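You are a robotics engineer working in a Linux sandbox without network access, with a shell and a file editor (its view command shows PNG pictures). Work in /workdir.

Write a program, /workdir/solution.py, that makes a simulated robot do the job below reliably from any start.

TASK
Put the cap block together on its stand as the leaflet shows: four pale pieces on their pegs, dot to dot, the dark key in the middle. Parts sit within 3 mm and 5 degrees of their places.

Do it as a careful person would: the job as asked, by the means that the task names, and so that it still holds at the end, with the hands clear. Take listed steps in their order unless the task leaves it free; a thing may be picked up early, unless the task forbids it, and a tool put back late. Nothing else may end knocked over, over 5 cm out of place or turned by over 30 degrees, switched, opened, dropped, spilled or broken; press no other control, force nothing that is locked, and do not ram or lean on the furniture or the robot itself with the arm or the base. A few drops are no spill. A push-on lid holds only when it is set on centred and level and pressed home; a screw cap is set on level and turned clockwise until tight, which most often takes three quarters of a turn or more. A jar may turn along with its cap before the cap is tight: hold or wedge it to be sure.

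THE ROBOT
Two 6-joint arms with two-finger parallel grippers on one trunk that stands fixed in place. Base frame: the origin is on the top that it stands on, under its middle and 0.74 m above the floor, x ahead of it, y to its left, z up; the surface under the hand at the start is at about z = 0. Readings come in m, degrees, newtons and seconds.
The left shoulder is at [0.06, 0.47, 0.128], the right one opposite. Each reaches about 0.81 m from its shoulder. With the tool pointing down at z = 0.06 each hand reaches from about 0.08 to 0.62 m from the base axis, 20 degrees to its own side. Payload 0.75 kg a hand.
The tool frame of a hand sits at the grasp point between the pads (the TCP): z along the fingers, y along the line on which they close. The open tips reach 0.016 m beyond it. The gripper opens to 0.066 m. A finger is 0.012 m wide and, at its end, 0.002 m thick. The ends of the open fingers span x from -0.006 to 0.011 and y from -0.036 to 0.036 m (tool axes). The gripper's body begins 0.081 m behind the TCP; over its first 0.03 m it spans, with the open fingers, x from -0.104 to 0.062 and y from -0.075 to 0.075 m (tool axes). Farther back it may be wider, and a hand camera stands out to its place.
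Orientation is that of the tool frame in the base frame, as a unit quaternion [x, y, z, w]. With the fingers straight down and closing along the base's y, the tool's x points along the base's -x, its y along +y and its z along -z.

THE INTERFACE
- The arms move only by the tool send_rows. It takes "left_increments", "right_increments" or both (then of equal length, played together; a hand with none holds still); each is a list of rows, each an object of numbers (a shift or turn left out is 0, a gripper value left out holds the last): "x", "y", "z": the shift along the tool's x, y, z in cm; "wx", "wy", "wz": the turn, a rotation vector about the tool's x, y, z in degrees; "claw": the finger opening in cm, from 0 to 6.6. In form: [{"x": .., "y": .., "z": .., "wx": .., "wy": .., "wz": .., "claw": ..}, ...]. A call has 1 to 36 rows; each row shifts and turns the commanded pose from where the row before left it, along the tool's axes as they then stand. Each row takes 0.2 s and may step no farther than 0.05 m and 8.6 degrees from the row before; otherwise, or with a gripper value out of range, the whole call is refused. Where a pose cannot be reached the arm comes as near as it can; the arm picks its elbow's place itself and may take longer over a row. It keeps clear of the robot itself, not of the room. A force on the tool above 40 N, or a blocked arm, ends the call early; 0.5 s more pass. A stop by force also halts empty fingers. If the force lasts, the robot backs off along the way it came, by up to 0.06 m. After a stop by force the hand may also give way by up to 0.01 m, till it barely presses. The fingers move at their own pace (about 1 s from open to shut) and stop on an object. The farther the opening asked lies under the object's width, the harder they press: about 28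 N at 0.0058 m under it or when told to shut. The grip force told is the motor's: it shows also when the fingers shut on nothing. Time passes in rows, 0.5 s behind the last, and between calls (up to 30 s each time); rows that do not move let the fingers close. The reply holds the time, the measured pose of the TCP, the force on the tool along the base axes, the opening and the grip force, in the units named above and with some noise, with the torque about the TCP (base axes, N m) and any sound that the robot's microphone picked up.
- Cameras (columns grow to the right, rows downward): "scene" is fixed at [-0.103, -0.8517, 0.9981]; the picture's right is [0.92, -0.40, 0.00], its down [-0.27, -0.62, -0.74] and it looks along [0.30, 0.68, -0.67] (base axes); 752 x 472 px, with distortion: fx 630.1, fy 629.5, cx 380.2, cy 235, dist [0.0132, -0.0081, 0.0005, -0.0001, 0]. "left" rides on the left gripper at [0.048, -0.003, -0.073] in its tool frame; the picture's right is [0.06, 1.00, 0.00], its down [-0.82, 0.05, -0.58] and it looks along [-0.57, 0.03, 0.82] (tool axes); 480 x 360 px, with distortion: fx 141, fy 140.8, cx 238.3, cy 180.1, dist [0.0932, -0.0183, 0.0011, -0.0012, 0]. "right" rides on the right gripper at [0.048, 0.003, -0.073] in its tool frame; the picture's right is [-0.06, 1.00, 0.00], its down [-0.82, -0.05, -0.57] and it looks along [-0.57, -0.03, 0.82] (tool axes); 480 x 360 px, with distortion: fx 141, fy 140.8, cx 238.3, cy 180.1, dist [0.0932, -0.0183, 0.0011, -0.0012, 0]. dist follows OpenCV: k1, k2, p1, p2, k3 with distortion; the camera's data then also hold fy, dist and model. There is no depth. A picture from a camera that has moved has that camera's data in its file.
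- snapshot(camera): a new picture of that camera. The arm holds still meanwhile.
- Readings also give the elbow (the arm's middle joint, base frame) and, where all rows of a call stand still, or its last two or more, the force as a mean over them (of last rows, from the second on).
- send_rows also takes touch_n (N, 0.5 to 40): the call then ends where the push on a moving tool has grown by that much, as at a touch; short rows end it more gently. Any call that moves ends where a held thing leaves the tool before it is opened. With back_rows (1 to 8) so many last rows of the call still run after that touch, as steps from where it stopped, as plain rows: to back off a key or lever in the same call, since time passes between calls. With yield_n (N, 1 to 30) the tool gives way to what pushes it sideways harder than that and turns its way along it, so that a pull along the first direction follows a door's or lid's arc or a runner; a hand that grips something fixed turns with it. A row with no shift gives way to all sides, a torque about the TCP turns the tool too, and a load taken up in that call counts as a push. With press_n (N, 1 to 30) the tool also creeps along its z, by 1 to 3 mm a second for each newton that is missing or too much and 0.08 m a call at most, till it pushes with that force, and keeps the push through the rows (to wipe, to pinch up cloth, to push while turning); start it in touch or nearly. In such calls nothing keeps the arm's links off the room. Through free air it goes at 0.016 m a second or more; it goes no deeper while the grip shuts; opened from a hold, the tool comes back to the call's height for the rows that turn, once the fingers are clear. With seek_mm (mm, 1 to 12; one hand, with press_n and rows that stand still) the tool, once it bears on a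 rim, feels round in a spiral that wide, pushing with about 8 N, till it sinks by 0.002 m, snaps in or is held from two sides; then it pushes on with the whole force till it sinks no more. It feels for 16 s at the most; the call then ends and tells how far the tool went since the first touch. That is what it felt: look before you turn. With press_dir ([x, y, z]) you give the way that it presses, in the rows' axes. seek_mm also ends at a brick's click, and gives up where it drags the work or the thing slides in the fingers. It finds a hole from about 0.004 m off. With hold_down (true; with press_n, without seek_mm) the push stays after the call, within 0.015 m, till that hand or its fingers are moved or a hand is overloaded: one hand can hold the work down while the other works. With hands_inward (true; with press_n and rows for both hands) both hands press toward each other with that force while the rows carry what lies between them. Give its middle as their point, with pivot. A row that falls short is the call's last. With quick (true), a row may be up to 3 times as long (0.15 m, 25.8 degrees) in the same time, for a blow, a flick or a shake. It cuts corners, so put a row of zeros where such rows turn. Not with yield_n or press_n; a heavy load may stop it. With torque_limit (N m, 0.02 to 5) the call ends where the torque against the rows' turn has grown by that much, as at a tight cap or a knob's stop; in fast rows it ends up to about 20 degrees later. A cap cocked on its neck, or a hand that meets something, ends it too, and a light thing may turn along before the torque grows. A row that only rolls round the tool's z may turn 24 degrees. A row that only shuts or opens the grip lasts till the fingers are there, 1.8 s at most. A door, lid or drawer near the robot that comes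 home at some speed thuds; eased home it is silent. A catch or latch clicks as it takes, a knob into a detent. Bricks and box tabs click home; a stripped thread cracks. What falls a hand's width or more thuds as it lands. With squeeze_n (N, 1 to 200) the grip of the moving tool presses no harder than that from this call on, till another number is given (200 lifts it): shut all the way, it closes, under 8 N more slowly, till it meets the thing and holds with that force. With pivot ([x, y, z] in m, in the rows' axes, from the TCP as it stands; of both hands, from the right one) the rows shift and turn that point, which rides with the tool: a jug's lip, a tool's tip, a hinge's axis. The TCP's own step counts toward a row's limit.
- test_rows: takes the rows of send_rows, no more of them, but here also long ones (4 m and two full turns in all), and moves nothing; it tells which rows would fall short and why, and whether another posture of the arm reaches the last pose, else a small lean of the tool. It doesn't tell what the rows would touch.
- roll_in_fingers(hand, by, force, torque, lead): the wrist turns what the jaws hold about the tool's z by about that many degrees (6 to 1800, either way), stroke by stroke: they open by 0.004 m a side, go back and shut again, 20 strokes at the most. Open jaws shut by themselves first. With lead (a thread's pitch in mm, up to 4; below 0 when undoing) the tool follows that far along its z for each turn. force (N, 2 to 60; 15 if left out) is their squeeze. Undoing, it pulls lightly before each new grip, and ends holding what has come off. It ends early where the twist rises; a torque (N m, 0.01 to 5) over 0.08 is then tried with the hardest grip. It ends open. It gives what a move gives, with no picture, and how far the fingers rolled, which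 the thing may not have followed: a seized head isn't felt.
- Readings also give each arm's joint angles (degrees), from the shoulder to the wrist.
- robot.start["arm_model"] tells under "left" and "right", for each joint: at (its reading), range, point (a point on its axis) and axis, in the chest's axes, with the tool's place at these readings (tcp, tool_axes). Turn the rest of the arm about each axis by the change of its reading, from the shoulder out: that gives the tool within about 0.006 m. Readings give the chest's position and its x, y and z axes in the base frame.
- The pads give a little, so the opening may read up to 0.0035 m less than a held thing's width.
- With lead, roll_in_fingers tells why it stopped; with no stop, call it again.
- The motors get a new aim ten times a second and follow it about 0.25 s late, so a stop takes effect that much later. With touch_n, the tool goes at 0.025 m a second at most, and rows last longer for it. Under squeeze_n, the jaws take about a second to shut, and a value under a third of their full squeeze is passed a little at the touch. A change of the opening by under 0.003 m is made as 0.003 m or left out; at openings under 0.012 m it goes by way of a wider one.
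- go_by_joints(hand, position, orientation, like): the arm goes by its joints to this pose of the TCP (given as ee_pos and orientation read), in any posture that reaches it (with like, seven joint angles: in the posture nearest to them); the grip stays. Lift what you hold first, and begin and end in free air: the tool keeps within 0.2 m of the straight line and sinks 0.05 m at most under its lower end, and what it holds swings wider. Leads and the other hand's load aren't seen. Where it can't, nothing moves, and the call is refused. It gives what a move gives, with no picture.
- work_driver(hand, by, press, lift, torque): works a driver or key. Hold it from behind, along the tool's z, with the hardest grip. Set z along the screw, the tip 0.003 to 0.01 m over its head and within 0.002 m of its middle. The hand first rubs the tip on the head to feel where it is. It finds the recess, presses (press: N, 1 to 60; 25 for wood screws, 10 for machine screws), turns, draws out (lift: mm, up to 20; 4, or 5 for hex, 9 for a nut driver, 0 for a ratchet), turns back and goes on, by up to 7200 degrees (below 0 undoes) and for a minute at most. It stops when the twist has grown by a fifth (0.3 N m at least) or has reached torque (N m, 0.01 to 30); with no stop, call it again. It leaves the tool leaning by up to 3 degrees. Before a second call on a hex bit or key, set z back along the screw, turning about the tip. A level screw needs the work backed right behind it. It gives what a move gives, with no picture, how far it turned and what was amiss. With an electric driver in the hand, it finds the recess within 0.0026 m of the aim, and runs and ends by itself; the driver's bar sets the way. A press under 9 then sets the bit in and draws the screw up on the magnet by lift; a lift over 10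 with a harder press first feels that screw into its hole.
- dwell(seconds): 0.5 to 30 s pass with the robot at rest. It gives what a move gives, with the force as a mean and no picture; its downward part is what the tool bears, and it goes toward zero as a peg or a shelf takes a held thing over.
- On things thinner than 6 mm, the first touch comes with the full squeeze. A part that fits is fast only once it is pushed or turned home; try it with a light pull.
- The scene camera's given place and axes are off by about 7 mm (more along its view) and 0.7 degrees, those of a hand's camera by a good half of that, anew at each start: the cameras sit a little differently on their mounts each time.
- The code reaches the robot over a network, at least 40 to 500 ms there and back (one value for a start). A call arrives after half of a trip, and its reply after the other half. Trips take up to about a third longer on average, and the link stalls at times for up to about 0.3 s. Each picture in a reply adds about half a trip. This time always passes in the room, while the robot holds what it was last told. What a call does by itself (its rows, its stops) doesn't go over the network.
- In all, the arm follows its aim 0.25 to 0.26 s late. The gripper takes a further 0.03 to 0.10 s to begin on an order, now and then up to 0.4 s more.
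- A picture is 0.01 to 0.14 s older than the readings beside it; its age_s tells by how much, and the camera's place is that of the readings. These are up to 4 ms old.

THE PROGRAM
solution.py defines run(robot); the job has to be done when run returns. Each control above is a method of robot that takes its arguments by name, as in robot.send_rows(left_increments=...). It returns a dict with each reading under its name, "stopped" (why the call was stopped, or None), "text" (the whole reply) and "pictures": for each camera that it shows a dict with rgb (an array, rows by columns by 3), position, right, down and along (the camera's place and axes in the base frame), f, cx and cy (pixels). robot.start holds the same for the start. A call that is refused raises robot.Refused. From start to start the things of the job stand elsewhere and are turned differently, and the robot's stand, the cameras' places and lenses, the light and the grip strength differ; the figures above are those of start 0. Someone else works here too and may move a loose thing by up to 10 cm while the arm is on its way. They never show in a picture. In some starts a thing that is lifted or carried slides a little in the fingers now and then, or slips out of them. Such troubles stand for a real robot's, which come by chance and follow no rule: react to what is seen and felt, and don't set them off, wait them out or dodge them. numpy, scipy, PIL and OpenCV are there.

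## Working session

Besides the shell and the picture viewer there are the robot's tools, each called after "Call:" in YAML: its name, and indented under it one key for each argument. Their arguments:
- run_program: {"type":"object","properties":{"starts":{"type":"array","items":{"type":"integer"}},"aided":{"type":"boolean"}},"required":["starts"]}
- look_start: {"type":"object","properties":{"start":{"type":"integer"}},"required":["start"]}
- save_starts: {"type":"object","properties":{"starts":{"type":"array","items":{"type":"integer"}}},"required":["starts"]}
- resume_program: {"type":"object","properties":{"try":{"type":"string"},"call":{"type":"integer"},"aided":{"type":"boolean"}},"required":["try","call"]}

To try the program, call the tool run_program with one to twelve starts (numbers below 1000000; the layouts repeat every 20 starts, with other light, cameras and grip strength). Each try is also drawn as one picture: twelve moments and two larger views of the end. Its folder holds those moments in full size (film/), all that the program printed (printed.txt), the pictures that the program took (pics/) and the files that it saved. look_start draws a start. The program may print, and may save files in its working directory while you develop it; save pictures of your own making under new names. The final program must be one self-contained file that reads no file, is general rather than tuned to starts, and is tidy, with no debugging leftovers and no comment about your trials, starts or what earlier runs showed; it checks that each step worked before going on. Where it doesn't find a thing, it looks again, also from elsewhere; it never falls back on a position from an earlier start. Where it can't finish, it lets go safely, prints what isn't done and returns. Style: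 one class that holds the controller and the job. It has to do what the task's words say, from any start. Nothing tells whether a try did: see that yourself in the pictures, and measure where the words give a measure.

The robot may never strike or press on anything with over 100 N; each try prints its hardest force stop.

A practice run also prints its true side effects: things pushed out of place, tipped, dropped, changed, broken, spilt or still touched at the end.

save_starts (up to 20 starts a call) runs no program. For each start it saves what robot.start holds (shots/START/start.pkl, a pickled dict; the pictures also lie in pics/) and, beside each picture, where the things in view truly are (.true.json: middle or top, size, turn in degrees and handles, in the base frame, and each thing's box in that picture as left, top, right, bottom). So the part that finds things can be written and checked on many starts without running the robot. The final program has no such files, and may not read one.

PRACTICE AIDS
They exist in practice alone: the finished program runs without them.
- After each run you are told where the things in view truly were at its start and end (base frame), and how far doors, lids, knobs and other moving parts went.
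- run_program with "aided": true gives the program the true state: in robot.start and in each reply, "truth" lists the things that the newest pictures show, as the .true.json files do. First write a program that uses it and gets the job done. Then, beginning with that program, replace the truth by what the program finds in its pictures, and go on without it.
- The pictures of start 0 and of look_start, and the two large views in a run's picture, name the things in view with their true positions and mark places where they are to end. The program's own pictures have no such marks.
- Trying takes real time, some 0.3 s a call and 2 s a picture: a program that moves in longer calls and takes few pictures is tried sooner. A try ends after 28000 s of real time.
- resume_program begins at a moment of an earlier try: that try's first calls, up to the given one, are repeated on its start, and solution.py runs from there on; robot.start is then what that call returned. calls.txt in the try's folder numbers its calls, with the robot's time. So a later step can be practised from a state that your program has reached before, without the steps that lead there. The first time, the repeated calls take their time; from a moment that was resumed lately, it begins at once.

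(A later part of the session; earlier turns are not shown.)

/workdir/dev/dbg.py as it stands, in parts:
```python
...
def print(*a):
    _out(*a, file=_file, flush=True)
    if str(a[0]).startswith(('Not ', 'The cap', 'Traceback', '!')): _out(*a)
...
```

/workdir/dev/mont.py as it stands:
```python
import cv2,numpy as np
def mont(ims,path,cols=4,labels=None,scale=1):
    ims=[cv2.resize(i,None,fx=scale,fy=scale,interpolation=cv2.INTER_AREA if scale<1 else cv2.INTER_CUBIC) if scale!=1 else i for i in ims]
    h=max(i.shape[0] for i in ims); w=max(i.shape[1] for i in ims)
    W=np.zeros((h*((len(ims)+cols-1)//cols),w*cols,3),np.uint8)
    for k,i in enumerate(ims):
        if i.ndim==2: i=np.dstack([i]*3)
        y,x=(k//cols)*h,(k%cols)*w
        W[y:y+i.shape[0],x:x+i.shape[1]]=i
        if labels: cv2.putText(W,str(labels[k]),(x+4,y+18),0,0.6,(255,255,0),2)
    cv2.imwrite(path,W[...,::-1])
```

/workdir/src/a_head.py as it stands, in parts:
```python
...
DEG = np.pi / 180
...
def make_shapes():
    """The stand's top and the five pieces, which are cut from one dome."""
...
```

Call:
run_program:
  starts: [4100,4101,4102,4103,4104,4105,4106,4107,4108,4109,4110,4111]
  aided: true

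```text
start 4100: the program ran to its end; ended at 587 s after 232 calls; force stops 0; side effects: none; picture: runs/069_start4100/film.png
truly, at the start (base frame, m): brow piece middle [0.185, 0.204, 0.044], turned -63.0 degrees; nape piece middle [0.223, -0.235, 0.043], turned -3.0 degrees; side piece middle [0.442, 0.098, 0.043], turned 10.0 degrees; side piece middle [0.379, 0.379, 0.043], turned -37.0 degrees; block key middle [0.496, 0.238, 0.044], turned 10.0 degrees; cap block leaflet middle [0.65, -0.102, 0.133], turned -90.0 degrees
truly, at the end (base frame, m): brow piece middle [0.277, 0.02, 0.094], turned -90.0 degrees; nape piece middle [0.393, 0.02, 0.093], turned -90.0 degrees; side piece middle [0.335, 0.072, 0.093], turned -90.0 degrees; side piece middle [0.335, -0.033, 0.093], turned -90.0 degrees; block key middle [0.336, 0.019, 0.094], turned -90.0 degrees
The cap block is together.
cpu 56

start 4101: the program ran to its end; ended at 843 s after 367 calls; force stops 0; side effects: none; picture: runs/069_start4101/film.png
truly, at the start (base frame, m): brow piece middle [0.398, 0.182, 0.044], turned -51.0 degrees; nape piece middle [0.293, -0.318, 0.043], turned -18.0 degrees; side piece middle [0.426, -0.201, 0.043], turned 163.0 degrees; side piece middle [0.286, 0.403, 0.043], turned -150.0 degrees; block key middle [0.539, -0.002, 0.044], turned 10.0 degrees; cap block leaflet middle [0.692, 0.081, 0.133], turned -91.0 degrees
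truly, at the end (base frame, m): brow piece middle [0.277, 0.02, 0.094], turned -90.0 degrees; nape piece middle [0.393, 0.02, 0.093], turned -90.0 degrees; side piece middle [0.335, 0.072, 0.093], turned -90.0 degrees; side piece middle [0.335, -0.033, 0.093], turned -90.0 degrees; block key middle [0.336, 0.019, 0.094], turned -90.0 degrees
! DROP green side [148.66  -4.79  93.19] [-0.22  0.49  0.84]
! DROP key [275.83 108.73 186.04] [-0.18  0.    0.98]
! DROP key [353.2  177.43  98.08] [ 0.25 -0.57  0.78]
! NUDGE key [267.28 229.5   23.35] [-0. -1.  0.]
The cap block is together.
cpu 114

start 4102: the program ran to its end; ended at 788 s after 337 calls; force stops 0; side effects: none; picture: runs/069_start4102/film.png
truly, at the start (base frame, m): brow piece middle [0.065, 0.263, 0.044], turned -44.0 degrees; nape piece middle [0.032, -0.245, 0.043], turned -40.0 degrees; side piece middle [0.337, -0.229, 0.043], turned -129.0 degrees; side piece middle [0.249, 0.357, 0.043], turned 84.0 degrees; block key middle [0.253, 0.256, 0.044], turned 32.0 degrees; cap block leaflet middle [0.524, 0.09, 0.133], turned -94.0 degrees
truly, at the end (base frame, m): brow piece middle [0.127, 0.07, 0.094], turned -90.0 degrees; nape piece middle [0.243, 0.07, 0.093], turned -90.0 degrees; side piece middle [0.184, 0.122, 0.093], turned -90.0 degrees; side piece middle [0.185, 0.018, 0.093], turned -90.0 degrees; block key middle [0.185, 0.07, 0.094], turned -90.0 degrees
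! DROP green side [304.47  -2.92 149.09] [-0.01 -0.03  1.  ]
! DROP key [249.38 259.35  94.72] [0.46 0.3  0.83]
! NUDGE key [307.59 290.03  22.83] [ 0.   -1.    0.03]
! NUDGE key [306.74 289.96  24.87] [-0.02 -1.   -0.01]
The cap block is together.
cpu 117

start 4103: the program ran to its end; ended at 923 s after 423 calls; force stops 0; side effects: none; picture: runs/069_start4103/film.png
truly, at the start (base frame, m): brow piece middle [0.275, 0.205, 0.044], turned -105.0 degrees; nape piece middle [0.319, -0.18, 0.043], turned -20.0 degrees; side piece middle [0.458, -0.086, 0.043], turned -7.0 degrees; side piece middle [0.414, 0.277, 0.043], turned 176.0 degrees; block key middle [0.426, 0.114, 0.044], turned -99.0 degrees; cap block leaflet middle [0.672, 0.122, 0.133], turned -93.0 degrees
truly, at the end (base frame, m): brow piece middle [0.277, 0.02, 0.094], turned -90.0 degrees; nape piece middle [0.393, 0.02, 0.093], turned -90.0 degrees; side piece middle [0.335, 0.072, 0.093], turned -90.0 degrees; side piece middle [0.335, -0.032, 0.093], turned -90.0 degrees; block key middle [0.336, 0.02, 0.094], turned -90.0 degrees
! DROP brow [265.89  13.73 152.47] [ 0.53 -0.13  0.84]
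! DROP key [370.27 139.8   76.93] [-0.01  0.    1.  ]
! DROP nape [379.81  -1.16 161.82] [-0.14  0.61  0.78]
! NUDGE nape [298.27 276.36  25.46] [ 0.03 -1.   -0.01]
The cap block is together.
cpu 197

start 4104: the program ran to its end; ended at 915 s after 426 calls; force stops 0; side effects: none; picture: runs/069_start4104/film.png
truly, at the start (base frame, m): brow piece middle [0.297, 0.176, 0.044], turned -94.0 degrees; nape piece middle [0.314, -0.259, 0.043], turned -25.0 degrees; side piece middle [0.202, -0.12, 0.043], turned 69.0 degrees; side piece middle [0.393, 0.345, 0.043], turned 56.0 degrees; block key middle [0.453, 0.228, 0.044], turned -88.0 degrees; cap block leaflet middle [0.515, -0.077, 0.133], turned -94.0 degrees
truly, at the end (base frame, m): brow piece middle [0.227, 0.02, 0.094], turned -90.0 degrees; nape piece middle [0.342, 0.02, 0.093], turned -90.0 degrees; side piece middle [0.284, 0.073, 0.093], turned -90.0 degrees; side piece middle [0.285, -0.032, 0.093], turned -90.0 degrees; block key middle [0.285, 0.019, 0.094], turned -90.0 degrees
! NUDGE brow [137.2  224.05  24.51] [-0. -1.  0.]
! DROP brow [150.29 179.69  94.89] [-0.49 -0.25  0.84]
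! DROP brow [184.84  84.47 158.55] [-0.35 -0.4   0.85]
! DROP key [439.19 212.18  79.61] [-0.  0.  1.]
The cap block is together.
cpu 162

start 4105: the program ran to its end; ended at 2659 s after 833 calls; force stops 0; side effects: none; picture: runs/069_start4105/film.png
truly, at the start (base frame, m): brow piece middle [0.228, 0.098, 0.044], turned -102.0 degrees; nape piece middle [0.29, -0.284, 0.043], turned -14.0 degrees; side piece middle [0.128, -0.163, 0.043], turned -130.0 degrees; side piece middle [0.431, -0.013, 0.043], turned -154.0 degrees; block key middle [0.367, 0.176, 0.044], turned 16.0 degrees; cap block leaflet middle [0.626, -0.205, 0.133], turned -90.0 degrees
truly, at the end (base frame, m): brow piece middle [0.173, 0.235, 0.033], turned 7.0 degrees; nape piece middle [0.29, -0.284, 0.043], turned -14.0 degrees; side piece middle [0.128, -0.163, 0.043], turned -130.0 degrees; side piece middle [0.431, -0.013, 0.043], turned -154.0 degrees; block key middle [0.407, 0.122, 0.025], turned -137.0 degrees
ow [157.04 167.69  31.63] [ 0.74 -0.16 -0.65]
! PLANPUSH brow ('left', 0.066, array([ 0.17, -0.05, -0.98]), array([148.24, 170.18,  83.65]), array([186.88, 180.53,  83.65]))
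! NUDGE brow [194.33 175.15  32.14] [ 0.74 -0.16 -0.65]
! PLANPUSH brow ('left', 0.066, array([ 0.17, -0.04, -0.99]), array([185.52, 177.4 ,  84.17]), array([146.89, 187.76,  84.17]))
! NUDGE brow [154.92 184.54  32.28] [ 0.74 -0.16 -0.65]
! PLANPUSH brow ('left', 0.066, array([ 0.17, -0.04, -0.99]), array([146.14, 186.85,  84.31]), array([107.5 , 176.5 ,  84.31]))
! NUDGE brow [109.72 201.38  42.16] [-0.95 -0.14 -0.28]
! NUDGE brow [106.21 172.86  31.14] [ 0.74  0.03 -0.67]
! PLANPUSH brow ('left', 0.066, array([-0.03, -0.05, -1.  ]), array([107.84, 175.57,  83.87]), array([147.84, 175.57,  83.87]))
! NUDGE brow [117.5  173.41  31.25] [ 0.74 -0.17 -0.65]
! PLANPUSH brow ('left', 0.066, array([ 0.18, -0.04, -0.98]), array([108.01, 175.54,  83.17]), array([142.65, 195.54,  83.17]))
! NUDGE brow [141.5  215.66  42.42] [ 0.96  0.11 -0.25]
! PLANPUSH brow ('left', 0.066, array([ 0.11,  0.03, -0.99]), array([137.67, 214.45,  77.35]), array([127.32, 175.82,  77.35]))
! NUDGE brow [147.75 191.79  32.36] [ 0.73 -0.16 -0.67]
! PLANPUSH brow ('left', 0.066, array([ 0.16, -0.03, -0.99]), array([139.31, 193.3 ,  84.48]), array([173.96, 173.3 ,  84.48]))
! NUDGE brow [183.19 171.69  32.18] [ 0.74 -0.16 -0.65]
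! PLANPUSH brow ('left', 0.066, array([ 0.17, -0.05, -0.99]), array([174.45, 174.18,  84.21]), array([146.16, 202.47,  84.21]))
! NUDGE brow [147.53 229.69  37.2 ] [ 0.92  0.1  -0.38]
! NUDGE brow [154.81 195.79  35.63] [ 0.93  0.14 -0.34]
! NUDGE brow [149.12 205.84  37.1 ] [ 0.9   0.13 -0.42]
! NUDGE brow [154.52 223.79  42.78] [-0.94 -0.19 -0.27]
! NUDGE brow [147.23 231.16  36.9 ] [ 0.92  0.08 -0.38]
! NUDGE brow [154.15 194.53  35.64] [ 0.93  0.11 -0.36]
! NUDGE brow [147.47 221.36  36.38] [ 0.91  0.12 -0.39]
! NUDGE brow [147.02 220.98  40.5 ] [-0.93 -0.13 -0.35]
! NUDGE brow [148.39 224.58  37.03] [ 0.91  0.11 -0.4 ]
! NUDGE brow [153.39 202.28  35.69] [ 0.66  0.22 -0.72]
! PLANPUSH brow ('left', 0.066, array([ 0.22, -0.01, -0.97]), array([141.63, 203.02,  87.18]), array([212.34, 132.3 ,  87.18]))
! NUDGE brow [154.09 193.86  31.69] [ 0.73 -0.18 -0.66]
! PLANPUSH brow ('left', 0.066, array([ 0.18, -0.03, -0.98]), array([144.48, 195.48,  83.6 ]), array([164.48, 230.12,  83.6 ]))
Not done: the block doesn't come together.
Not in the block: brow, nape, green side, black side, key.
cpu 621

start 4106: the program ran to its end; ended at 1023 s after 412 calls; force stops 0; side effects: none; picture: runs/069_start4106/film.png
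truly, at the start (base frame, m): brow piece middle [0.132, 0.116, 0.044], turned -76.0 degrees; nape piece middle [0.14, -0.192, 0.043], turned -40.0 degrees; side piece middle [0.313, -0.252, 0.043], turned 32.0 degrees; side piece middle [0.31, 0.003, 0.043], turned -174.0 degrees; block key middle [0.285, 0.168, 0.044], turned -144.0 degrees; cap block leaflet middle [0.522, 0.058, 0.133], turned -96.0 degrees
truly, at the end (base frame, m): brow piece middle [0.127, -0.03, 0.094], turned -90.0 degrees; nape piece middle [0.243, -0.03, 0.093], turned -90.0 degrees; side piece middle [0.185, 0.023, 0.093], turned -90.0 degrees; side piece middle [0.185, -0.082, 0.093], turned -90.0 degrees; block key middle [0.184, -0.03, 0.094], turned -91.0 degrees
! NUDGE black side [302.76   4.29  42.95] [ 0. -0.  1.]
! PLANPUSH black side ('left', 0.066, array([ 0.01, -0.13, -0.99]), array([301.59,  44.65,  49.97]), array([341.59,  44.65,  49.97]))
! DROP black side [342.77  17.17 108.85] [0.18 0.52 0.83]
! DROP key [187.76 -24.52 210.29] [ 0.01 -0.03  1.  ]
! NUDGE key [351.76  64.96  24.05] [-0.   -1.   -0.01]
! PLANPUSH key ('left', 0.024, array([ 0.  , -0.09, -1.  ]), array([351.76, 134.36,  25.94]), array([351.76,  34.36,  25.94]))
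! NUDGE key [340.08  -7.09  24.03] [-0.   -1.    0.01]
! PLANPUSH key ('left', 0.024, array([ 0.09, -0.33, -0.94]), array([324.17,  52.29,  25.04]), array([334.52,  13.65,  25.04]))
! NUDGE key [347.52 -22.63  25.  ] [-0.06 -1.    0.  ]
! PLANPUSH key ('left', 0.024, array([ 0.  , -0.09, -1.  ]), array([347.52,  42.77,  25.94]), array([347.52,   2.77,  25.94]))
! NUDGE key [347.58 -41.41  24.02] [-0.02 -1.    0.  ]
! PLANPUSH key ('left', 0.024, array([-0.09, -0.33, -0.94]), array([363.49,  17.97,  25.04]), array([345.38, -49.64,  25.04]))
! NUDGE key [345.92 -86.14  24.48] [ 0. -1.  0.]
! PLANPUSH key ('right', 0.024, array([-0.04, -0.08, -1.  ]), array([372.62, -39.9 ,  25.94]), array([ 322.62, -126.5 ,   25.94]))
! NUDGE key [ 302.81 -158.89   24.45] [ 0.01 -1.   -0.01]
! PLANPUSH key ('right', 0.024, array([-0.34, -0.09, -0.94]), array([308.28, -97.52,  24.98]), array([ 308.28, -167.52,   24.98]))
! NUDGE key [ 298.07 -203.65   24.83] [ 0.02 -1.    0.01]
The cap block is together.
cpu 164

start 4107: the program ran to its end; ended at 616 s after 277 calls; force stops 0; side effects: none; picture: runs/069_start4107/film.png
truly, at the start (base frame, m): brow piece middle [0.207, 0.168, 0.044], turned -51.0 degrees; nape piece middle [0.264, -0.293, 0.043], turned -21.0 degrees; side piece middle [0.298, -0.095, 0.043], turned -59.0 degrees; side piece middle [0.313, 0.333, 0.043], turned -7.0 degrees; block key middle [0.421, 0.175, 0.044], turned 129.0 degrees; cap block leaflet middle [0.579, -0.008, 0.133], turned -88.0 degrees
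truly, at the end (base frame, m): brow piece middle [0.177, 0.02, 0.094], turned -90.0 degrees; nape piece middle [0.293, 0.02, 0.093], turned -90.0 degrees; side piece middle [0.234, 0.073, 0.093], turned -90.0 degrees; side piece middle [0.235, -0.033, 0.093], turned -90.0 degrees; block key middle [0.234, 0.019, 0.094], turned -90.0 degrees
! DROP black side [329.67 293.78  83.46] [-0.    0.02  1.  ]
The cap block is together.
cpu 116

start 4108: the program ran to its end; ended at 779 s after 389 calls; force stops 0; side effects: none; picture: runs/069_start4108/film.png
truly, at the start (base frame, m): brow piece middle [0.319, 0.146, 0.044], turned -34.0 degrees; nape piece middle [0.376, -0.356, 0.043], turned -49.0 degrees; side piece middle [0.272, -0.235, 0.043], turned 99.0 degrees; side piece middle [0.271, 0.282, 0.043], turned 120.0 degrees; block key middle [0.4, 0.038, 0.044], turned 164.0 degrees; cap block leaflet middle [0.633, -0.068, 0.133], turned -94.0 degrees
truly, at the end (base frame, m): brow piece middle [0.227, -0.08, 0.094], turned -89.0 degrees; nape piece middle [0.343, -0.08, 0.093], turned -91.0 degrees; side piece middle [0.285, -0.028, 0.093], turned -90.0 degrees; side piece middle [0.285, -0.133, 0.093], turned -90.0 degrees; block key middle [0.286, -0.08, 0.094], turned -90.0 degrees
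! DROP nape [350.32 -84.79 146.5 ] [0.52 0.14 0.84]
! DROP green side [291.19 -12.62 135.04] [-0.   -0.01  1.  ]
! DROP green side [257.88  85.44 127.46] [-0.57  0.18  0.8 ]
! NUDGE green side [309.69  96.7   26.44] [0.01 1.   0.01]
! PLANPUSH green side ('left', 0.024, array([ 0.34, -0.1 , -0.94]), array([268.28,  35.9 ,  24.98]), array([288.28,  70.54,  24.98]))
! NUDGE green side [321.98 114.63  26.09] [-0.    1.    0.01]
The cap block is together.
cpu 151

start 4109: the program ran to its end; ended at 776 s after 337 calls; force stops 0; side effects: none; picture: runs/069_start4109/film.png
truly, at the start (base frame, m): brow piece middle [0.187, 0.07, 0.044], turned -102.0 degrees; nape piece middle [0.4, -0.366, 0.043], turned 5.0 degrees; side piece middle [0.326, -0.157, 0.043], turned -104.0 degrees; side piece middle [0.443, 0.29, 0.043], turned -162.0 degrees; block key middle [0.342, 0.107, 0.044], turned -128.0 degrees; cap block leaflet middle [0.685, 0.011, 0.133], turned -93.0 degrees
truly, at the end (base frame, m): brow piece middle [0.278, -0.03, 0.094], turned -90.0 degrees; nape piece middle [0.393, -0.03, 0.093], turned -90.0 degrees; side piece middle [0.335, 0.022, 0.093], turned -90.0 degrees; side piece middle [0.335, -0.083, 0.093], turned -90.0 degrees; block key middle [0.336, -0.031, 0.094], turned -89.0 degrees
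! DROP black side [259.41 239.36  94.14] [0.   0.01 1.  ]
! DROP black side [ 302.49 -137.18  139.1 ] [0.01 0.01 1.  ]
! NUDGE black side [ 297.18 -139.     43.  ] [0. 0. 1.]
! PLANPUSH black side ('right', 0.024, array([ 0.46,  0.12, -0.88]), array([192.86, -84.96,  24.09]), array([ 227.5 , -104.96,   24.09]))
! NUDGE black side [ 321.73 -148.37   42.98] [0. 0. 1.]
! PLANPUSH black side ('right', 0, array([ 0.46,  0.12, -0.88]), array([220.87, -96.33,  24.09]), array([ 255.51, -116.33,   24.09]))
The cap block is together.
cpu 108

start 4110: the program ran to its end; ended at 912 s after 405 calls; force stops 0; side effects: none; picture: runs/069_start4110/film.png
truly, at the start (base frame, m): brow piece middle [0.294, 0.256, 0.044], turned -85.0 degrees; nape piece middle [0.23, -0.296, 0.043], turned 8.0 degrees; side piece middle [0.238, -0.101, 0.043], turned 89.0 degrees; side piece middle [0.452, 0.313, 0.043], turned -112.0 degrees; block key middle [0.411, 0.082, 0.044], turned 83.0 degrees; cap block leaflet middle [0.627, -0.035, 0.133], turned -88.0 degrees
truly, at the end (base frame, m): brow piece middle [0.227, 0.02, 0.094], turned -90.0 degrees; nape piece middle [0.343, 0.02, 0.093], turned -90.0 degrees; side piece middle [0.285, 0.072, 0.093], turned -90.0 degrees; side piece middle [0.284, -0.033, 0.093], turned -90.0 degrees; block key middle [0.285, 0.019, 0.094], turned -89.0 degrees
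! DROP brow [287.89 148.83 203.64] [-0.  0.  1.]
! DROP brow [274.78 155.02 119.22] [-0.  0.  1.]
! DROP brow [227.15  94.98 156.22] [-0.05 -0.55  0.84]
! NUDGE brow [80.83 28.53 24.8 ] [-0.    1.    0.01]
! PLANPUSH brow ('left', 0, array([-0.34, -0.25, -0.91]), array([ 86.24, -59.41,  24.5 ]), array([ 86.24, -19.41,  24.5 ]))
! NUDGE brow [79.84 54.12 25.25] [0.   1.   0.02]
! PLANPUSH brow ('left', 0.024, array([-0.34,  0.09, -0.94]), array([ 85.3 , -27.24,  24.98]), array([85.3 , 12.76, 24.98]))
! NUDGE brow [81.07 74.59 25.46] [0.01 1.   0.01]
! PLANPUSH brow ('left', 0.024, array([ 0.02, -0.08, -1.  ]), array([ 64.14, 137.76,  25.94]), array([74.49, 99.12, 25.94]))
! NUDGE brow [90.87 52.38 25.32] [-0.01  1.    0.02]
The cap block is together.
cpu 182

start 4111: the program ran to its end; ended at 1016 s after 498 calls; force stops 0; side effects: none; picture: runs/069_start4111/film.png
truly, at the start (base frame, m): brow piece middle [0.197, 0.163, 0.044], turned -33.0 degrees; nape piece middle [0.198, -0.328, 0.043], turned 5.0 degrees; side piece middle [0.463, -0.006, 0.043], turned -175.0 degrees; side piece middle [0.418, 0.289, 0.043], turned 173.0 degrees; block key middle [0.144, -0.037, 0.044], turned 135.0 degrees; cap block leaflet middle [0.627, 0.071, 0.133], turned -89.0 degrees
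truly, at the end (base frame, m): brow piece middle [0.227, -0.03, 0.094], turned -90.0 degrees; nape piece middle [0.343, -0.03, 0.093], turned -90.0 degrees; side piece middle [0.284, 0.023, 0.093], turned -90.0 degrees; side piece middle [0.285, -0.082, 0.093], turned -90.0 degrees; block key middle [0.284, -0.03, 0.094], turned -89.0 degrees
! NUDGE green side [207.43 154.84  23.07] [ 0.25 -0.95 -0.19]
! PLANPUSH green side ('left', 0.024, array([ 0.  ,  0.09, -1.  ]), array([207.43,  85.45,  25.94]), array([207.43, 125.45,  25.94]))
! NUDGE green side [216.13 180.02  19.98] [-0.05 -0.9  -0.43]
! PLANPUSH green side ('left', 0.024, array([ 0.04,  0.08, -1.  ]), array([171.43, 102.6 ,  25.94]), array([191.43, 137.24,  25.94]))
! NUDGE green side [232.23 191.65  19.92] [-0.05 -0.9  -0.43]
! PLANPUSH green side ('left', 0.024, array([ 0.08,  0.04, -1.  ]), array([134.03, 134.95,  25.94]), array([168.67, 154.95,  25.94]))
! NUDGE green side [237.33 194.12  19.86] [-0.05 -0.9  -0.43]
! DROP key [ 206.36 -118.09  205.43] [-0.45  0.29  0.84]
! DROP key [281.38 -26.39 157.12] [-0. -0.  1.]
The cap block is together.
cpu 195
```

```bash
cd /workdir; grep -n "NUDGE\|PLANPUSH\|DROP\|FOUND\|slipped" runs/069_start4105/dbg.txt | cut -c1-230 | head -60
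```

```text
17:  FOUND stand [287.95 -89.53  49.98] [ 0. -0.  1.] TRUTH []
90:! DROP brow [227.09 -55.41 164.2 ] [ 0.47 -0.3   0.83]
92:The brow has slipped out of the fingers.
113:  FOUND brow [286.81 -84.22  82.22] [-0.23  0.97 -0.02] TRUTH [('brow ', array([285., -78.,  82.]))]
115:! NUDGE brow [286.81 -84.22  82.22] [-0.23  0.97 -0.02]
116:! PLANPUSH brow ('right', 0.024, array([-0.33,  0.09, -0.94]), array([ 353.92, -102.2 ,   97.26]), array([180.05, -55.62,  97.26]))
142:  FOUND brow [108.17 -32.03  34.07] [ 0.74 -0.16 -0.65] TRUTH [('brow ', array([105., -27.,  33.]))]
144:! NUDGE brow [108.17 -32.03  34.07] [ 0.74 -0.16 -0.65]
145:! PLANPUSH brow ('right', 0.066, array([ 0.07,  0.46, -0.89]), array([105.58, -48.04,  65.27]), array([131.46,  48.56,  65.27]))
180:  FOUND brow [131.7   65.01  33.17] [ 0.73 -0.12 -0.68] TRUTH [('brow ', array([129.,  70.,  33.]))]
182:! NUDGE brow [131.7   65.01  33.17] [ 0.73 -0.12 -0.68]
183:! PLANPUSH brow ('left', 0.066, array([ 0.13, -0.02, -0.99]), array([125.08,  65.92,  85.57]), array([114.73, 104.56,  85.57]))
221:  FOUND brow [120.72 102.27  32.4 ] [ 0.74 -0.16 -0.65] TRUTH [('brow ', array([118., 107.,  33.]))]
223:! NUDGE brow [120.72 102.27  32.4 ] [ 0.74 -0.16 -0.65]
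224:! PLANPUSH brow ('left', 0.066, array([ 0.17, -0.04, -0.99]), array([111.99, 104.25,  84.45]), array([140.27, 132.53,  84.45]))
260:  FOUND brow [148.09 129.31  31.97] [ 0.74 -0.16 -0.65] TRUTH [('brow ', array([146., 135.,  33.]))]
262:! NUDGE brow [148.09 129.31  31.97] [ 0.74 -0.16 -0.65]
263:! PLANPUSH brow ('left', 0.066, array([ 0.16, -0.04, -0.99]), array([139.48, 131.57,  84.03]), array([149.83, 170.21,  84.03]))
301:  FOUND brow [157.   167.46  31.87] [ 0.74 -0.16 -0.65] TRUTH [('brow ', array([155., 173.,  33.]))]
328:! DROP key [313.39 102.18  94.41] [ 0.24 -0.48  0.84]
330:The key has slipped out of the fingers.
347:  FOUND key [409.26 115.08  24.85] [ 0.04 -1.   -0.  ] TRUTH [('block', array([407., 122.,  25.]))]
349:! NUDGE brow [157.04 167.69  31.63] [ 0.74 -0.16 -0.65]
350:! PLANPUSH brow ('left', 0.066, array([ 0.17, -0.05, -0.98]), array([148.24, 170.18,  83.65]), array([186.88, 180.53,  83.65]))
384:  FOUND brow [194.33 175.15  32.14] [ 0.74 -0.16 -0.65] TRUTH [('brow ', array([192., 181.,  33.]))]
386:! NUDGE brow [194.33 175.15  32.14] [ 0.74 -0.16 -0.65]
387:! PLANPUSH brow ('left', 0.066, array([ 0.17, -0.04, -0.99]), array([185.52, 177.4 ,  84.17]), array([146.89, 187.76,  84.17]))
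434:  FOUND brow [154.92 184.54  32.28] [ 0.74 -0.16 -0.65] TRUTH [('brow ', array([153., 191.,  33.]))]
436:! NUDGE brow [154.92 184.54  32.28] [ 0.74 -0.16 -0.65]
437:! PLANPUSH brow ('left', 0.066, array([ 0.17, -0.04, -0.99]), array([146.14, 186.85,  84.31]), array([107.5 , 176.5 ,  84.31]))
473:  FOUND brow [117.37 171.75  31.88] [ 0.74 -0.16 -0.65] TRUTH [('brow ', array([116., 178.,  33.]))]
486:! NUDGE brow [109.72 201.38  42.16] [-0.95 -0.14 -0.28]
521:! NUDGE brow [106.21 172.86  31.14] [ 0.74  0.03 -0.67]
522:! PLANPUSH brow ('left', 0.066, array([-0.03, -0.05, -1.  ]), array([107.84, 175.57,  83.87]), array([147.84, 175.57,  83.87]))
530:! NUDGE brow [117.5  173.41  31.25] [ 0.74 -0.17 -0.65]
531:! PLANPUSH brow ('left', 0.066, array([ 0.18, -0.04, -0.98]), array([108.01, 175.54,  83.17]), array([142.65, 195.54,  83.17]))
557:  FOUND brow [149.5  192.16  31.55] [ 0.74 -0.16 -0.65] TRUTH [('brow ', array([148., 197.,  33.]))]
570:! NUDGE brow [141.5  215.66  42.42] [ 0.96  0.11 -0.25]
571:! PLANPUSH brow ('left', 0.066, array([ 0.11,  0.03, -0.99]), array([137.67, 214.45,  77.35]), array([127.32, 175.82,  77.35]))
581:! NUDGE brow [147.75 191.79  32.36] [ 0.73 -0.16 -0.67]
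582:! PLANPUSH brow ('left', 0.066, array([ 0.16, -0.03, -0.99]), array([139.31, 193.3 ,  84.48]), array([173.96, 173.3 ,  84.48]))
618:  FOUND brow [183.19 171.69  32.18] [ 0.74 -0.16 -0.65] TRUTH [('brow ', array([182., 177.,  33.]))]
620:! NUDGE brow [183.19 171.69  32.18] [ 0.74 -0.16 -0.65]
621:! PLANPUSH brow ('left', 0.066, array([ 0.17, -0.05, -0.99]), array([174.45, 174.18,  84.21]), array([146.16, 202.47,  84.21]))
668:  FOUND brow [155.23 197.75  32.2 ] [ 0.74 -0.16 -0.65] TRUTH [('brow ', array([154., 203.,  33.]))]
706:  FOUND brow [155.06 197.9   32.16] [ 0.74 -0.16 -0.65] TRUTH [('brow ', array([154., 203.,  33.]))]
747:  FOUND brow [154.88 197.73  32.18] [ 0.74 -0.16 -0.65] TRUTH [('brow ', array([154., 203.,  33.]))]
779:  FOUND brow [154.95 197.5   32.21] [ 0.74 -0.16 -0.65] TRUTH [('brow ', array([154., 203.,  33.]))]
792:! NUDGE brow [147.53 229.69  37.2 ] [ 0.92  0.1  -0.38]
802:! NUDGE brow [154.81 195.79  35.63] [ 0.93  0.14 -0.34]
820:! NUDGE brow [149.12 205.84  37.1 ] [ 0.9   0.13 -0.42]
844:  FOUND brow [155.02 196.37  32.12] [ 0.74 -0.16 -0.65] TRUTH [('brow ', array([154., 203.,  33.]))]
857:! NUDGE brow [154.52 223.79  42.78] [-0.94 -0.19 -0.27]
890:  FOUND brow [154.46 196.86  32.32] [ 0.74 -0.16 -0.65] TRUTH [('brow ', array([154., 203.,  33.]))]
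903:! NUDGE brow [147.23 231.16  36.9 ] [ 0.92  0.08 -0.38]
913:! NUDGE brow [154.15 194.53  35.64] [ 0.93  0.11 -0.36]
943:! NUDGE brow [147.47 221.36  36.38] [ 0.91  0.12 -0.39]
991:  FOUND brow [154.46 195.25  31.93] [ 0.74 -0.16 -0.65] TRUTH [('brow ', array([154., 203.,  33.]))]
1037:  FOUND brow [154.03 195.39  31.9 ] [ 0.74 -0.16 -0.65] TRUTH [('brow ', array([154., 203.,  33.]))]
1049:! NUDGE brow [147.02 220.98  40.5 ] [-0.93 -0.13 -0.35]
```

View /workdir/runs/069_start4105/film.png

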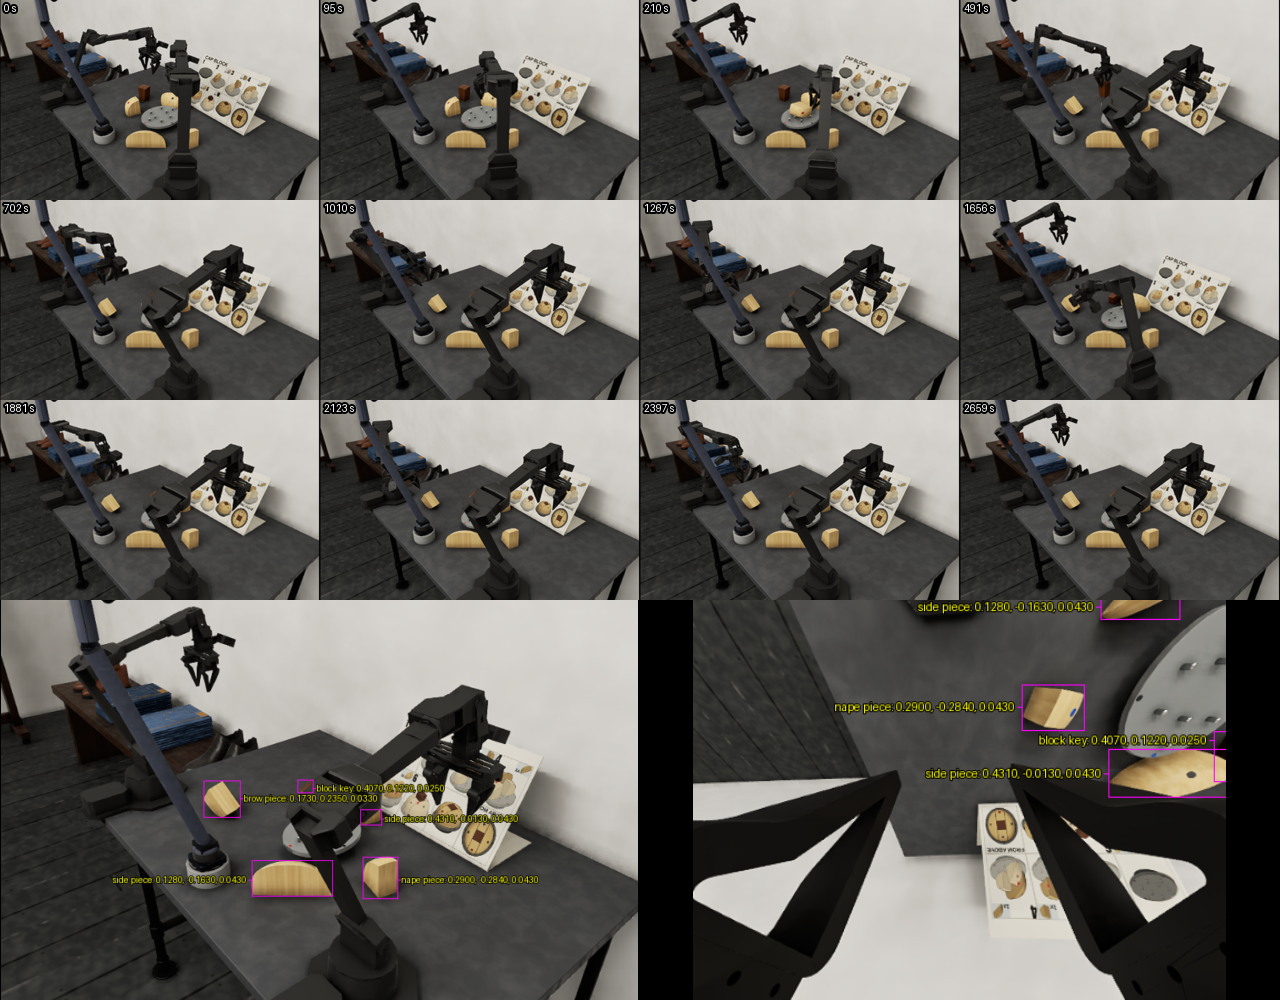

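```bash
cd /workdir; sed -n 468,530p runs/069_start4105/dbg.txt | cut -c1-200; cd dev; OMP_NUM_THREADS=1 python3 - <<'E'
from off import *
from scipy.spatial import Delaunay
S=make_shapes()
for n,s in (('brow',-1),('nape',1),('green side',0)):
    c=S[n].corners; D=Delaunay(c); T=c[D.simplices]; v=np.abs(np.linalg.det(T[:,1:]-T[:,:1]))/6; com=(T.mean(1)*v[:,None]).sum(0)/v.sum()
    print(n,com)
    print([(t,round(1000*((c-com)@(np.array([s*np.sin(t*DEG),(s==0)*np.sin(t*DEG),-np.cos(t*DEG)]))).max(),1)) for t in range(60,185,5)])
E
```

```text
  #266 t716 drive l   at [ 22.9  187.97 147.07] miss [-1.38 -0.52 -0.1 ] [0.18 0.24 0.18] F[-0.  0.  2.]  
 #267 see left {'st': '68/80', 'br': '81/81', 'na': '15/16', 'bl': '28/29'} ['bl', 'br', 'na', 'st']  
  route 9 top 0.176 cpu 0.1
  #268 t722 drive l   at [ 91.74 204.04 177.48] miss [0.03 0.91 1.35] [-0.43 -0.31  0.22] F[ 0. -1. -2.]  
 #269 see left {'br': '80/80'} ['br']  
  FOUND brow [117.37 171.75  31.88] [ 0.74 -0.16 -0.65] TRUTH [('brow ', array([116., 178.,  33.]))]
PLAN brow  [117.37 171.75  31.88] ('right', 'toolz', array([-0.88,  0.  , -0.48]), 'toolx', array([-0.48,  0.  ,  0.88]), 'at', array([-43.,   0.,  47.]), (array([ 0.04, -0.28,  0.  ]), array([  0.,  
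  route 23 top 0.300 cpu 0.2
  #272 t738 drive l   at [278.19 469.07 301.19] miss [-1.81 -0.93  1.19] [-0.13 -0.37 -0.12] F[ 1.  0. -2.]  
  route 28 top 0.292 cpu 1.3
  #275 t750 drive r   at [131.41 -79.04 126.39] miss [-3.04  2.83 -0.2 ] [-0.25 -0.    0.4 ] F[0. 2. 3.]  
  refit brow False 33 47
  refit key True 24 29
  found brow [109.72 201.38  42.16] [-94.34  66.42  62.54] up [-0.95 -0.14 -0.28] None free
 #276 see right {'st': '11/13', 'br': '34/47', 'ke': '24/29'} ['br', 'ke']  
  #277 t756 drive r   at [133.48 -80.99 127.16] miss [-0.97  0.88  0.57] [-0.15 -0.08  0.29] F[ 2.  3. -2.]  
PICK brow False
PLAN brow  [109.72 201.38  42.16] None
! NUDGE brow [109.72 201.38  42.16] [-0.95 -0.14 -0.28]
  route 27 top 0.300 cpu 0.3
  #279 t769 drive r   at [ 276.56 -471.13  300.03] miss [-3.44 -1.13  0.03] [ 0.04  0.74 -0.01] F[ 0.  1. -1.]  
  route 22 top 0.297 cpu 0.3
  #281 t778 drive l   at [117.64 168.47 129.68] miss [ 1.39 -0.2  -4.75] [ 0.86 -0.18 -0.14] F[1. 0. 2.]  
  refit brow False 9 83
  found brow [117.58 172.13  32.27] [104.84 -98.6   57.43] up [ 0.75 -0.16 -0.64] None free
 #282 see left {'br': '17/81'} ['br']  
  #283 t784 drive l   at [115.78 168.7  133.1 ] miss [-0.47  0.03 -1.33] [-0.11  0.1  -0.32] F[ 1. -4.  0.]  
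PLAN brow  [117.58 172.13  32.27] ('right', 'toolz', array([-0.88,  0.  , -0.48]), 'toolx', array([-0.48,  0.  ,  0.88]), 'at', array([-43.,   0.,  47.]), (array([ 0.04, -0.28,  0.  ]), array([  0.,  
  route 22 top 0.300 cpu 0.2
  #284 t797 drive l   at [277.81 468.9  302.2 ] miss [-2.19 -1.1   2.2 ] [-0.02 -0.6   0.14] F[ 0. -0. -2.]  
  route 27 top 0.292 cpu 0.7
  #287 t808 drive r   at [135.62 -73.16 122.88] miss [ 0.18 -0.01 -4.21] [-0.51  0.22  0.22] F[1. 1. 1.]  
  refit brow True 37 46
  refit key True 24 30
 #288 see right {'st': '12/14', 'br': '37/46', 'ke': '24/30'} ['br', 'ke']  
  #289 t812 drive r   at [129.71 -16.76 103.68] miss [-0.47 -1.68 -1.66] [-0.68 -0.02 -0.16] F[-0. -3.  1.]  
  refit brow False 41 56
  refit key True 15 19
  found brow [113.41 230.38  42.57] [   0.58  -18.08 -101.85] up [0.16 0.22 0.96] None free
 #290 see right {'st': '2/2', 'br': '41/55', 'ke': '15/19'} ['br', 'ke']  
  #291 t819 drive r   at [135.51 -72.93 128.11] miss [0.07 0.22 1.02] [ 0.51 -0.19  0.25] F[ 1.  5. -2.]  
PICK brow False
PLAN brow  [113.41 230.38  42.57] ('left', 'toolz', array([ 0.,  0., -1.]), 'toolx', array([-1.,  0.,  0.]), 'at', array([-55.,   0.,  47.]), (array([ 0.14, -0.02,  0.  ]), array([ -0.,  -0., -90.])))
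  route 27 top 0.300 cpu 0.3
  #293 t833 drive r   at [ 278.08 -467.62  300.88] miss [-1.92  2.38  0.88] [ 0.24 -0.59  0.1 ] F[-1.  1. -3.]  
  route 19 top 0.296 cpu 0.2
  #295 t840 drive l   at [ 97.35 248.69 138.04] miss [1.67 0.57 1.63] [-0.19 -0.05 -0.05] F[-0. -4.  0.]  
  refit brow False 3 90
  found brow [106.21 172.86  31.14] [  94.38 -101.17   40.47] up [ 0.74  0.03 -0.67] None free
 #296 see left {'st': '7/12', 'br': '7/90', 'na': '9/9', 'gr': '38/42', 'ke': '25/28'} ['br', 'gr', 'ke']  
  #297 t846 drive l   at [ 96.54 248.18 133.74] miss [ 0.85  0.07 -2.67] [0.78 0.01 0.07] F[ 1.  1. -1.]  
PICK brow False
PLAN brow  [106.21 172.86  31.14] None
! NUDGE brow [106.21 172.86  31.14] [ 0.74  0.03 -0.67]
! PLANPUSH brow ('left', 0.066, array([-0.03, -0.05, -1.  ]), array([107.84, 175.57,  83.87]), array([147.84, 175.57,  83.87]))
  route 4 top 0.137 cpu 0.1
  #298 t850 drive l   at [108.56 178.67 133.26] miss [-0.82  0.52 -0.66] [-0.02 -0.03 -0.02] F[-1.  3. -1.]  
  refit brow False 37 85
  found brow [117.5  173.41  31.25] [105.01 -99.51  57.48] up [ 0.74 -0.17 -0.65] None free
 #299 see left {'st': '12/19', 'br': '39/85', 'na': '17/18', 'gr': '48/54'} ['br', 'gr', 'na', 'st']  
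  #300 t855 drive l   at [109.42 177.91 133.96] miss [ 0.04 -0.23  0.04] [-0.01 -0.06 -0.12] F[-1.  4. -2.]  
PLAN brow  [117.5  173.41  31.25] None
! NUDGE brow [117.5  173.41  31.25] [ 0.74 -0.17 -0.65]
brow [-0.0557 -0.      0.038 ]
[(60, np.float64(53.3)), (65, np.float64(51.9)), (70, np.float64(50.2)), (75, np.float64(48.1)), (80, np.float64(45.6)), (85, np.float64(42.8)), (90, np.float64(40.9)), (95, np.float64(40.2)), (100, np.float64(39.8)), (105, np.float64(39.7)), (110, np.float64(39.7)), (115, np.float64(39.7)), (120, np.float64(39.8)), (125, np.float64(39.8)), (130, np.float64(40.0)), (135, np.float64(40.1)), (140, np.float64(40.3)), (145, np.float64(40.4)), (150, np.float64(40.8)), (155, np.float64(41.3)), (160, np.float64(41.9)), (165, np.float64(42.8)), (170, np.float64(44.2)), (175, np.float64(46.2)), (180, np.float64(48.8))]
nape [0.0546 0.     0.036 ]
[(60, np.float64(54.1)), (65, np.float64(53.0)), (70, np.float64(51.5)), (75, np.float64(49.6)), (80, np.float64(47.3)), (85, np.float64(44.7)), (90, np.float64(41.7)), (95, np.float64(38.6)), (100, np.float64(37.1)), (105, np.float64(36.2)), (110, np.float64(35.8)), (115, np.float64(35.5)), (120, np.float64(35.5)), (125, np.float64(35.5)), (130, np.float64(35.8)), (135, np.float64(36.1)), (140, np.float64(36.7)), (145, np.float64(37.3)), (150, np.float64(38.1)), (155, np.float64(39.2)), (160, np.float64(40.5)), (165, np.float64(42.2)), (170, np.float64(44.4)), (175, np.float64(47.1)), (180, np.float64(49.7))]
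green side [-0.0005  0.0456  0.0351]
[(60, np.float64(46.2)), (65, np.float64(44.8)), (70, np.float64(43.0)), (75, np.float64(41.0)), (80, np.float64(38.6)), (85, np.float64(35.9)), (90, np.float64(33.0)), (95, np.float64(31.7)), (100, np.float64(31.4)), (105, np.float64(31.6)), (110, np.float64(32.0)), (115, np.float64(32.6)), (120, np.float64(33.4)), (125, np.float64(34.3)), (130, np.float64(35.2)), (135, np.float64(36.2)), (140, np.float64(37.4)), (145, np.float64(38.6)), (150, np.float64(39.9)), (155, np.float64(41.3)), (160, np.float64(42.9)), (165, np.float64(44.6)), (170, np.float64(46.6)), (175, np.float64(48.9)), (180, np.float64(50.8))]
```

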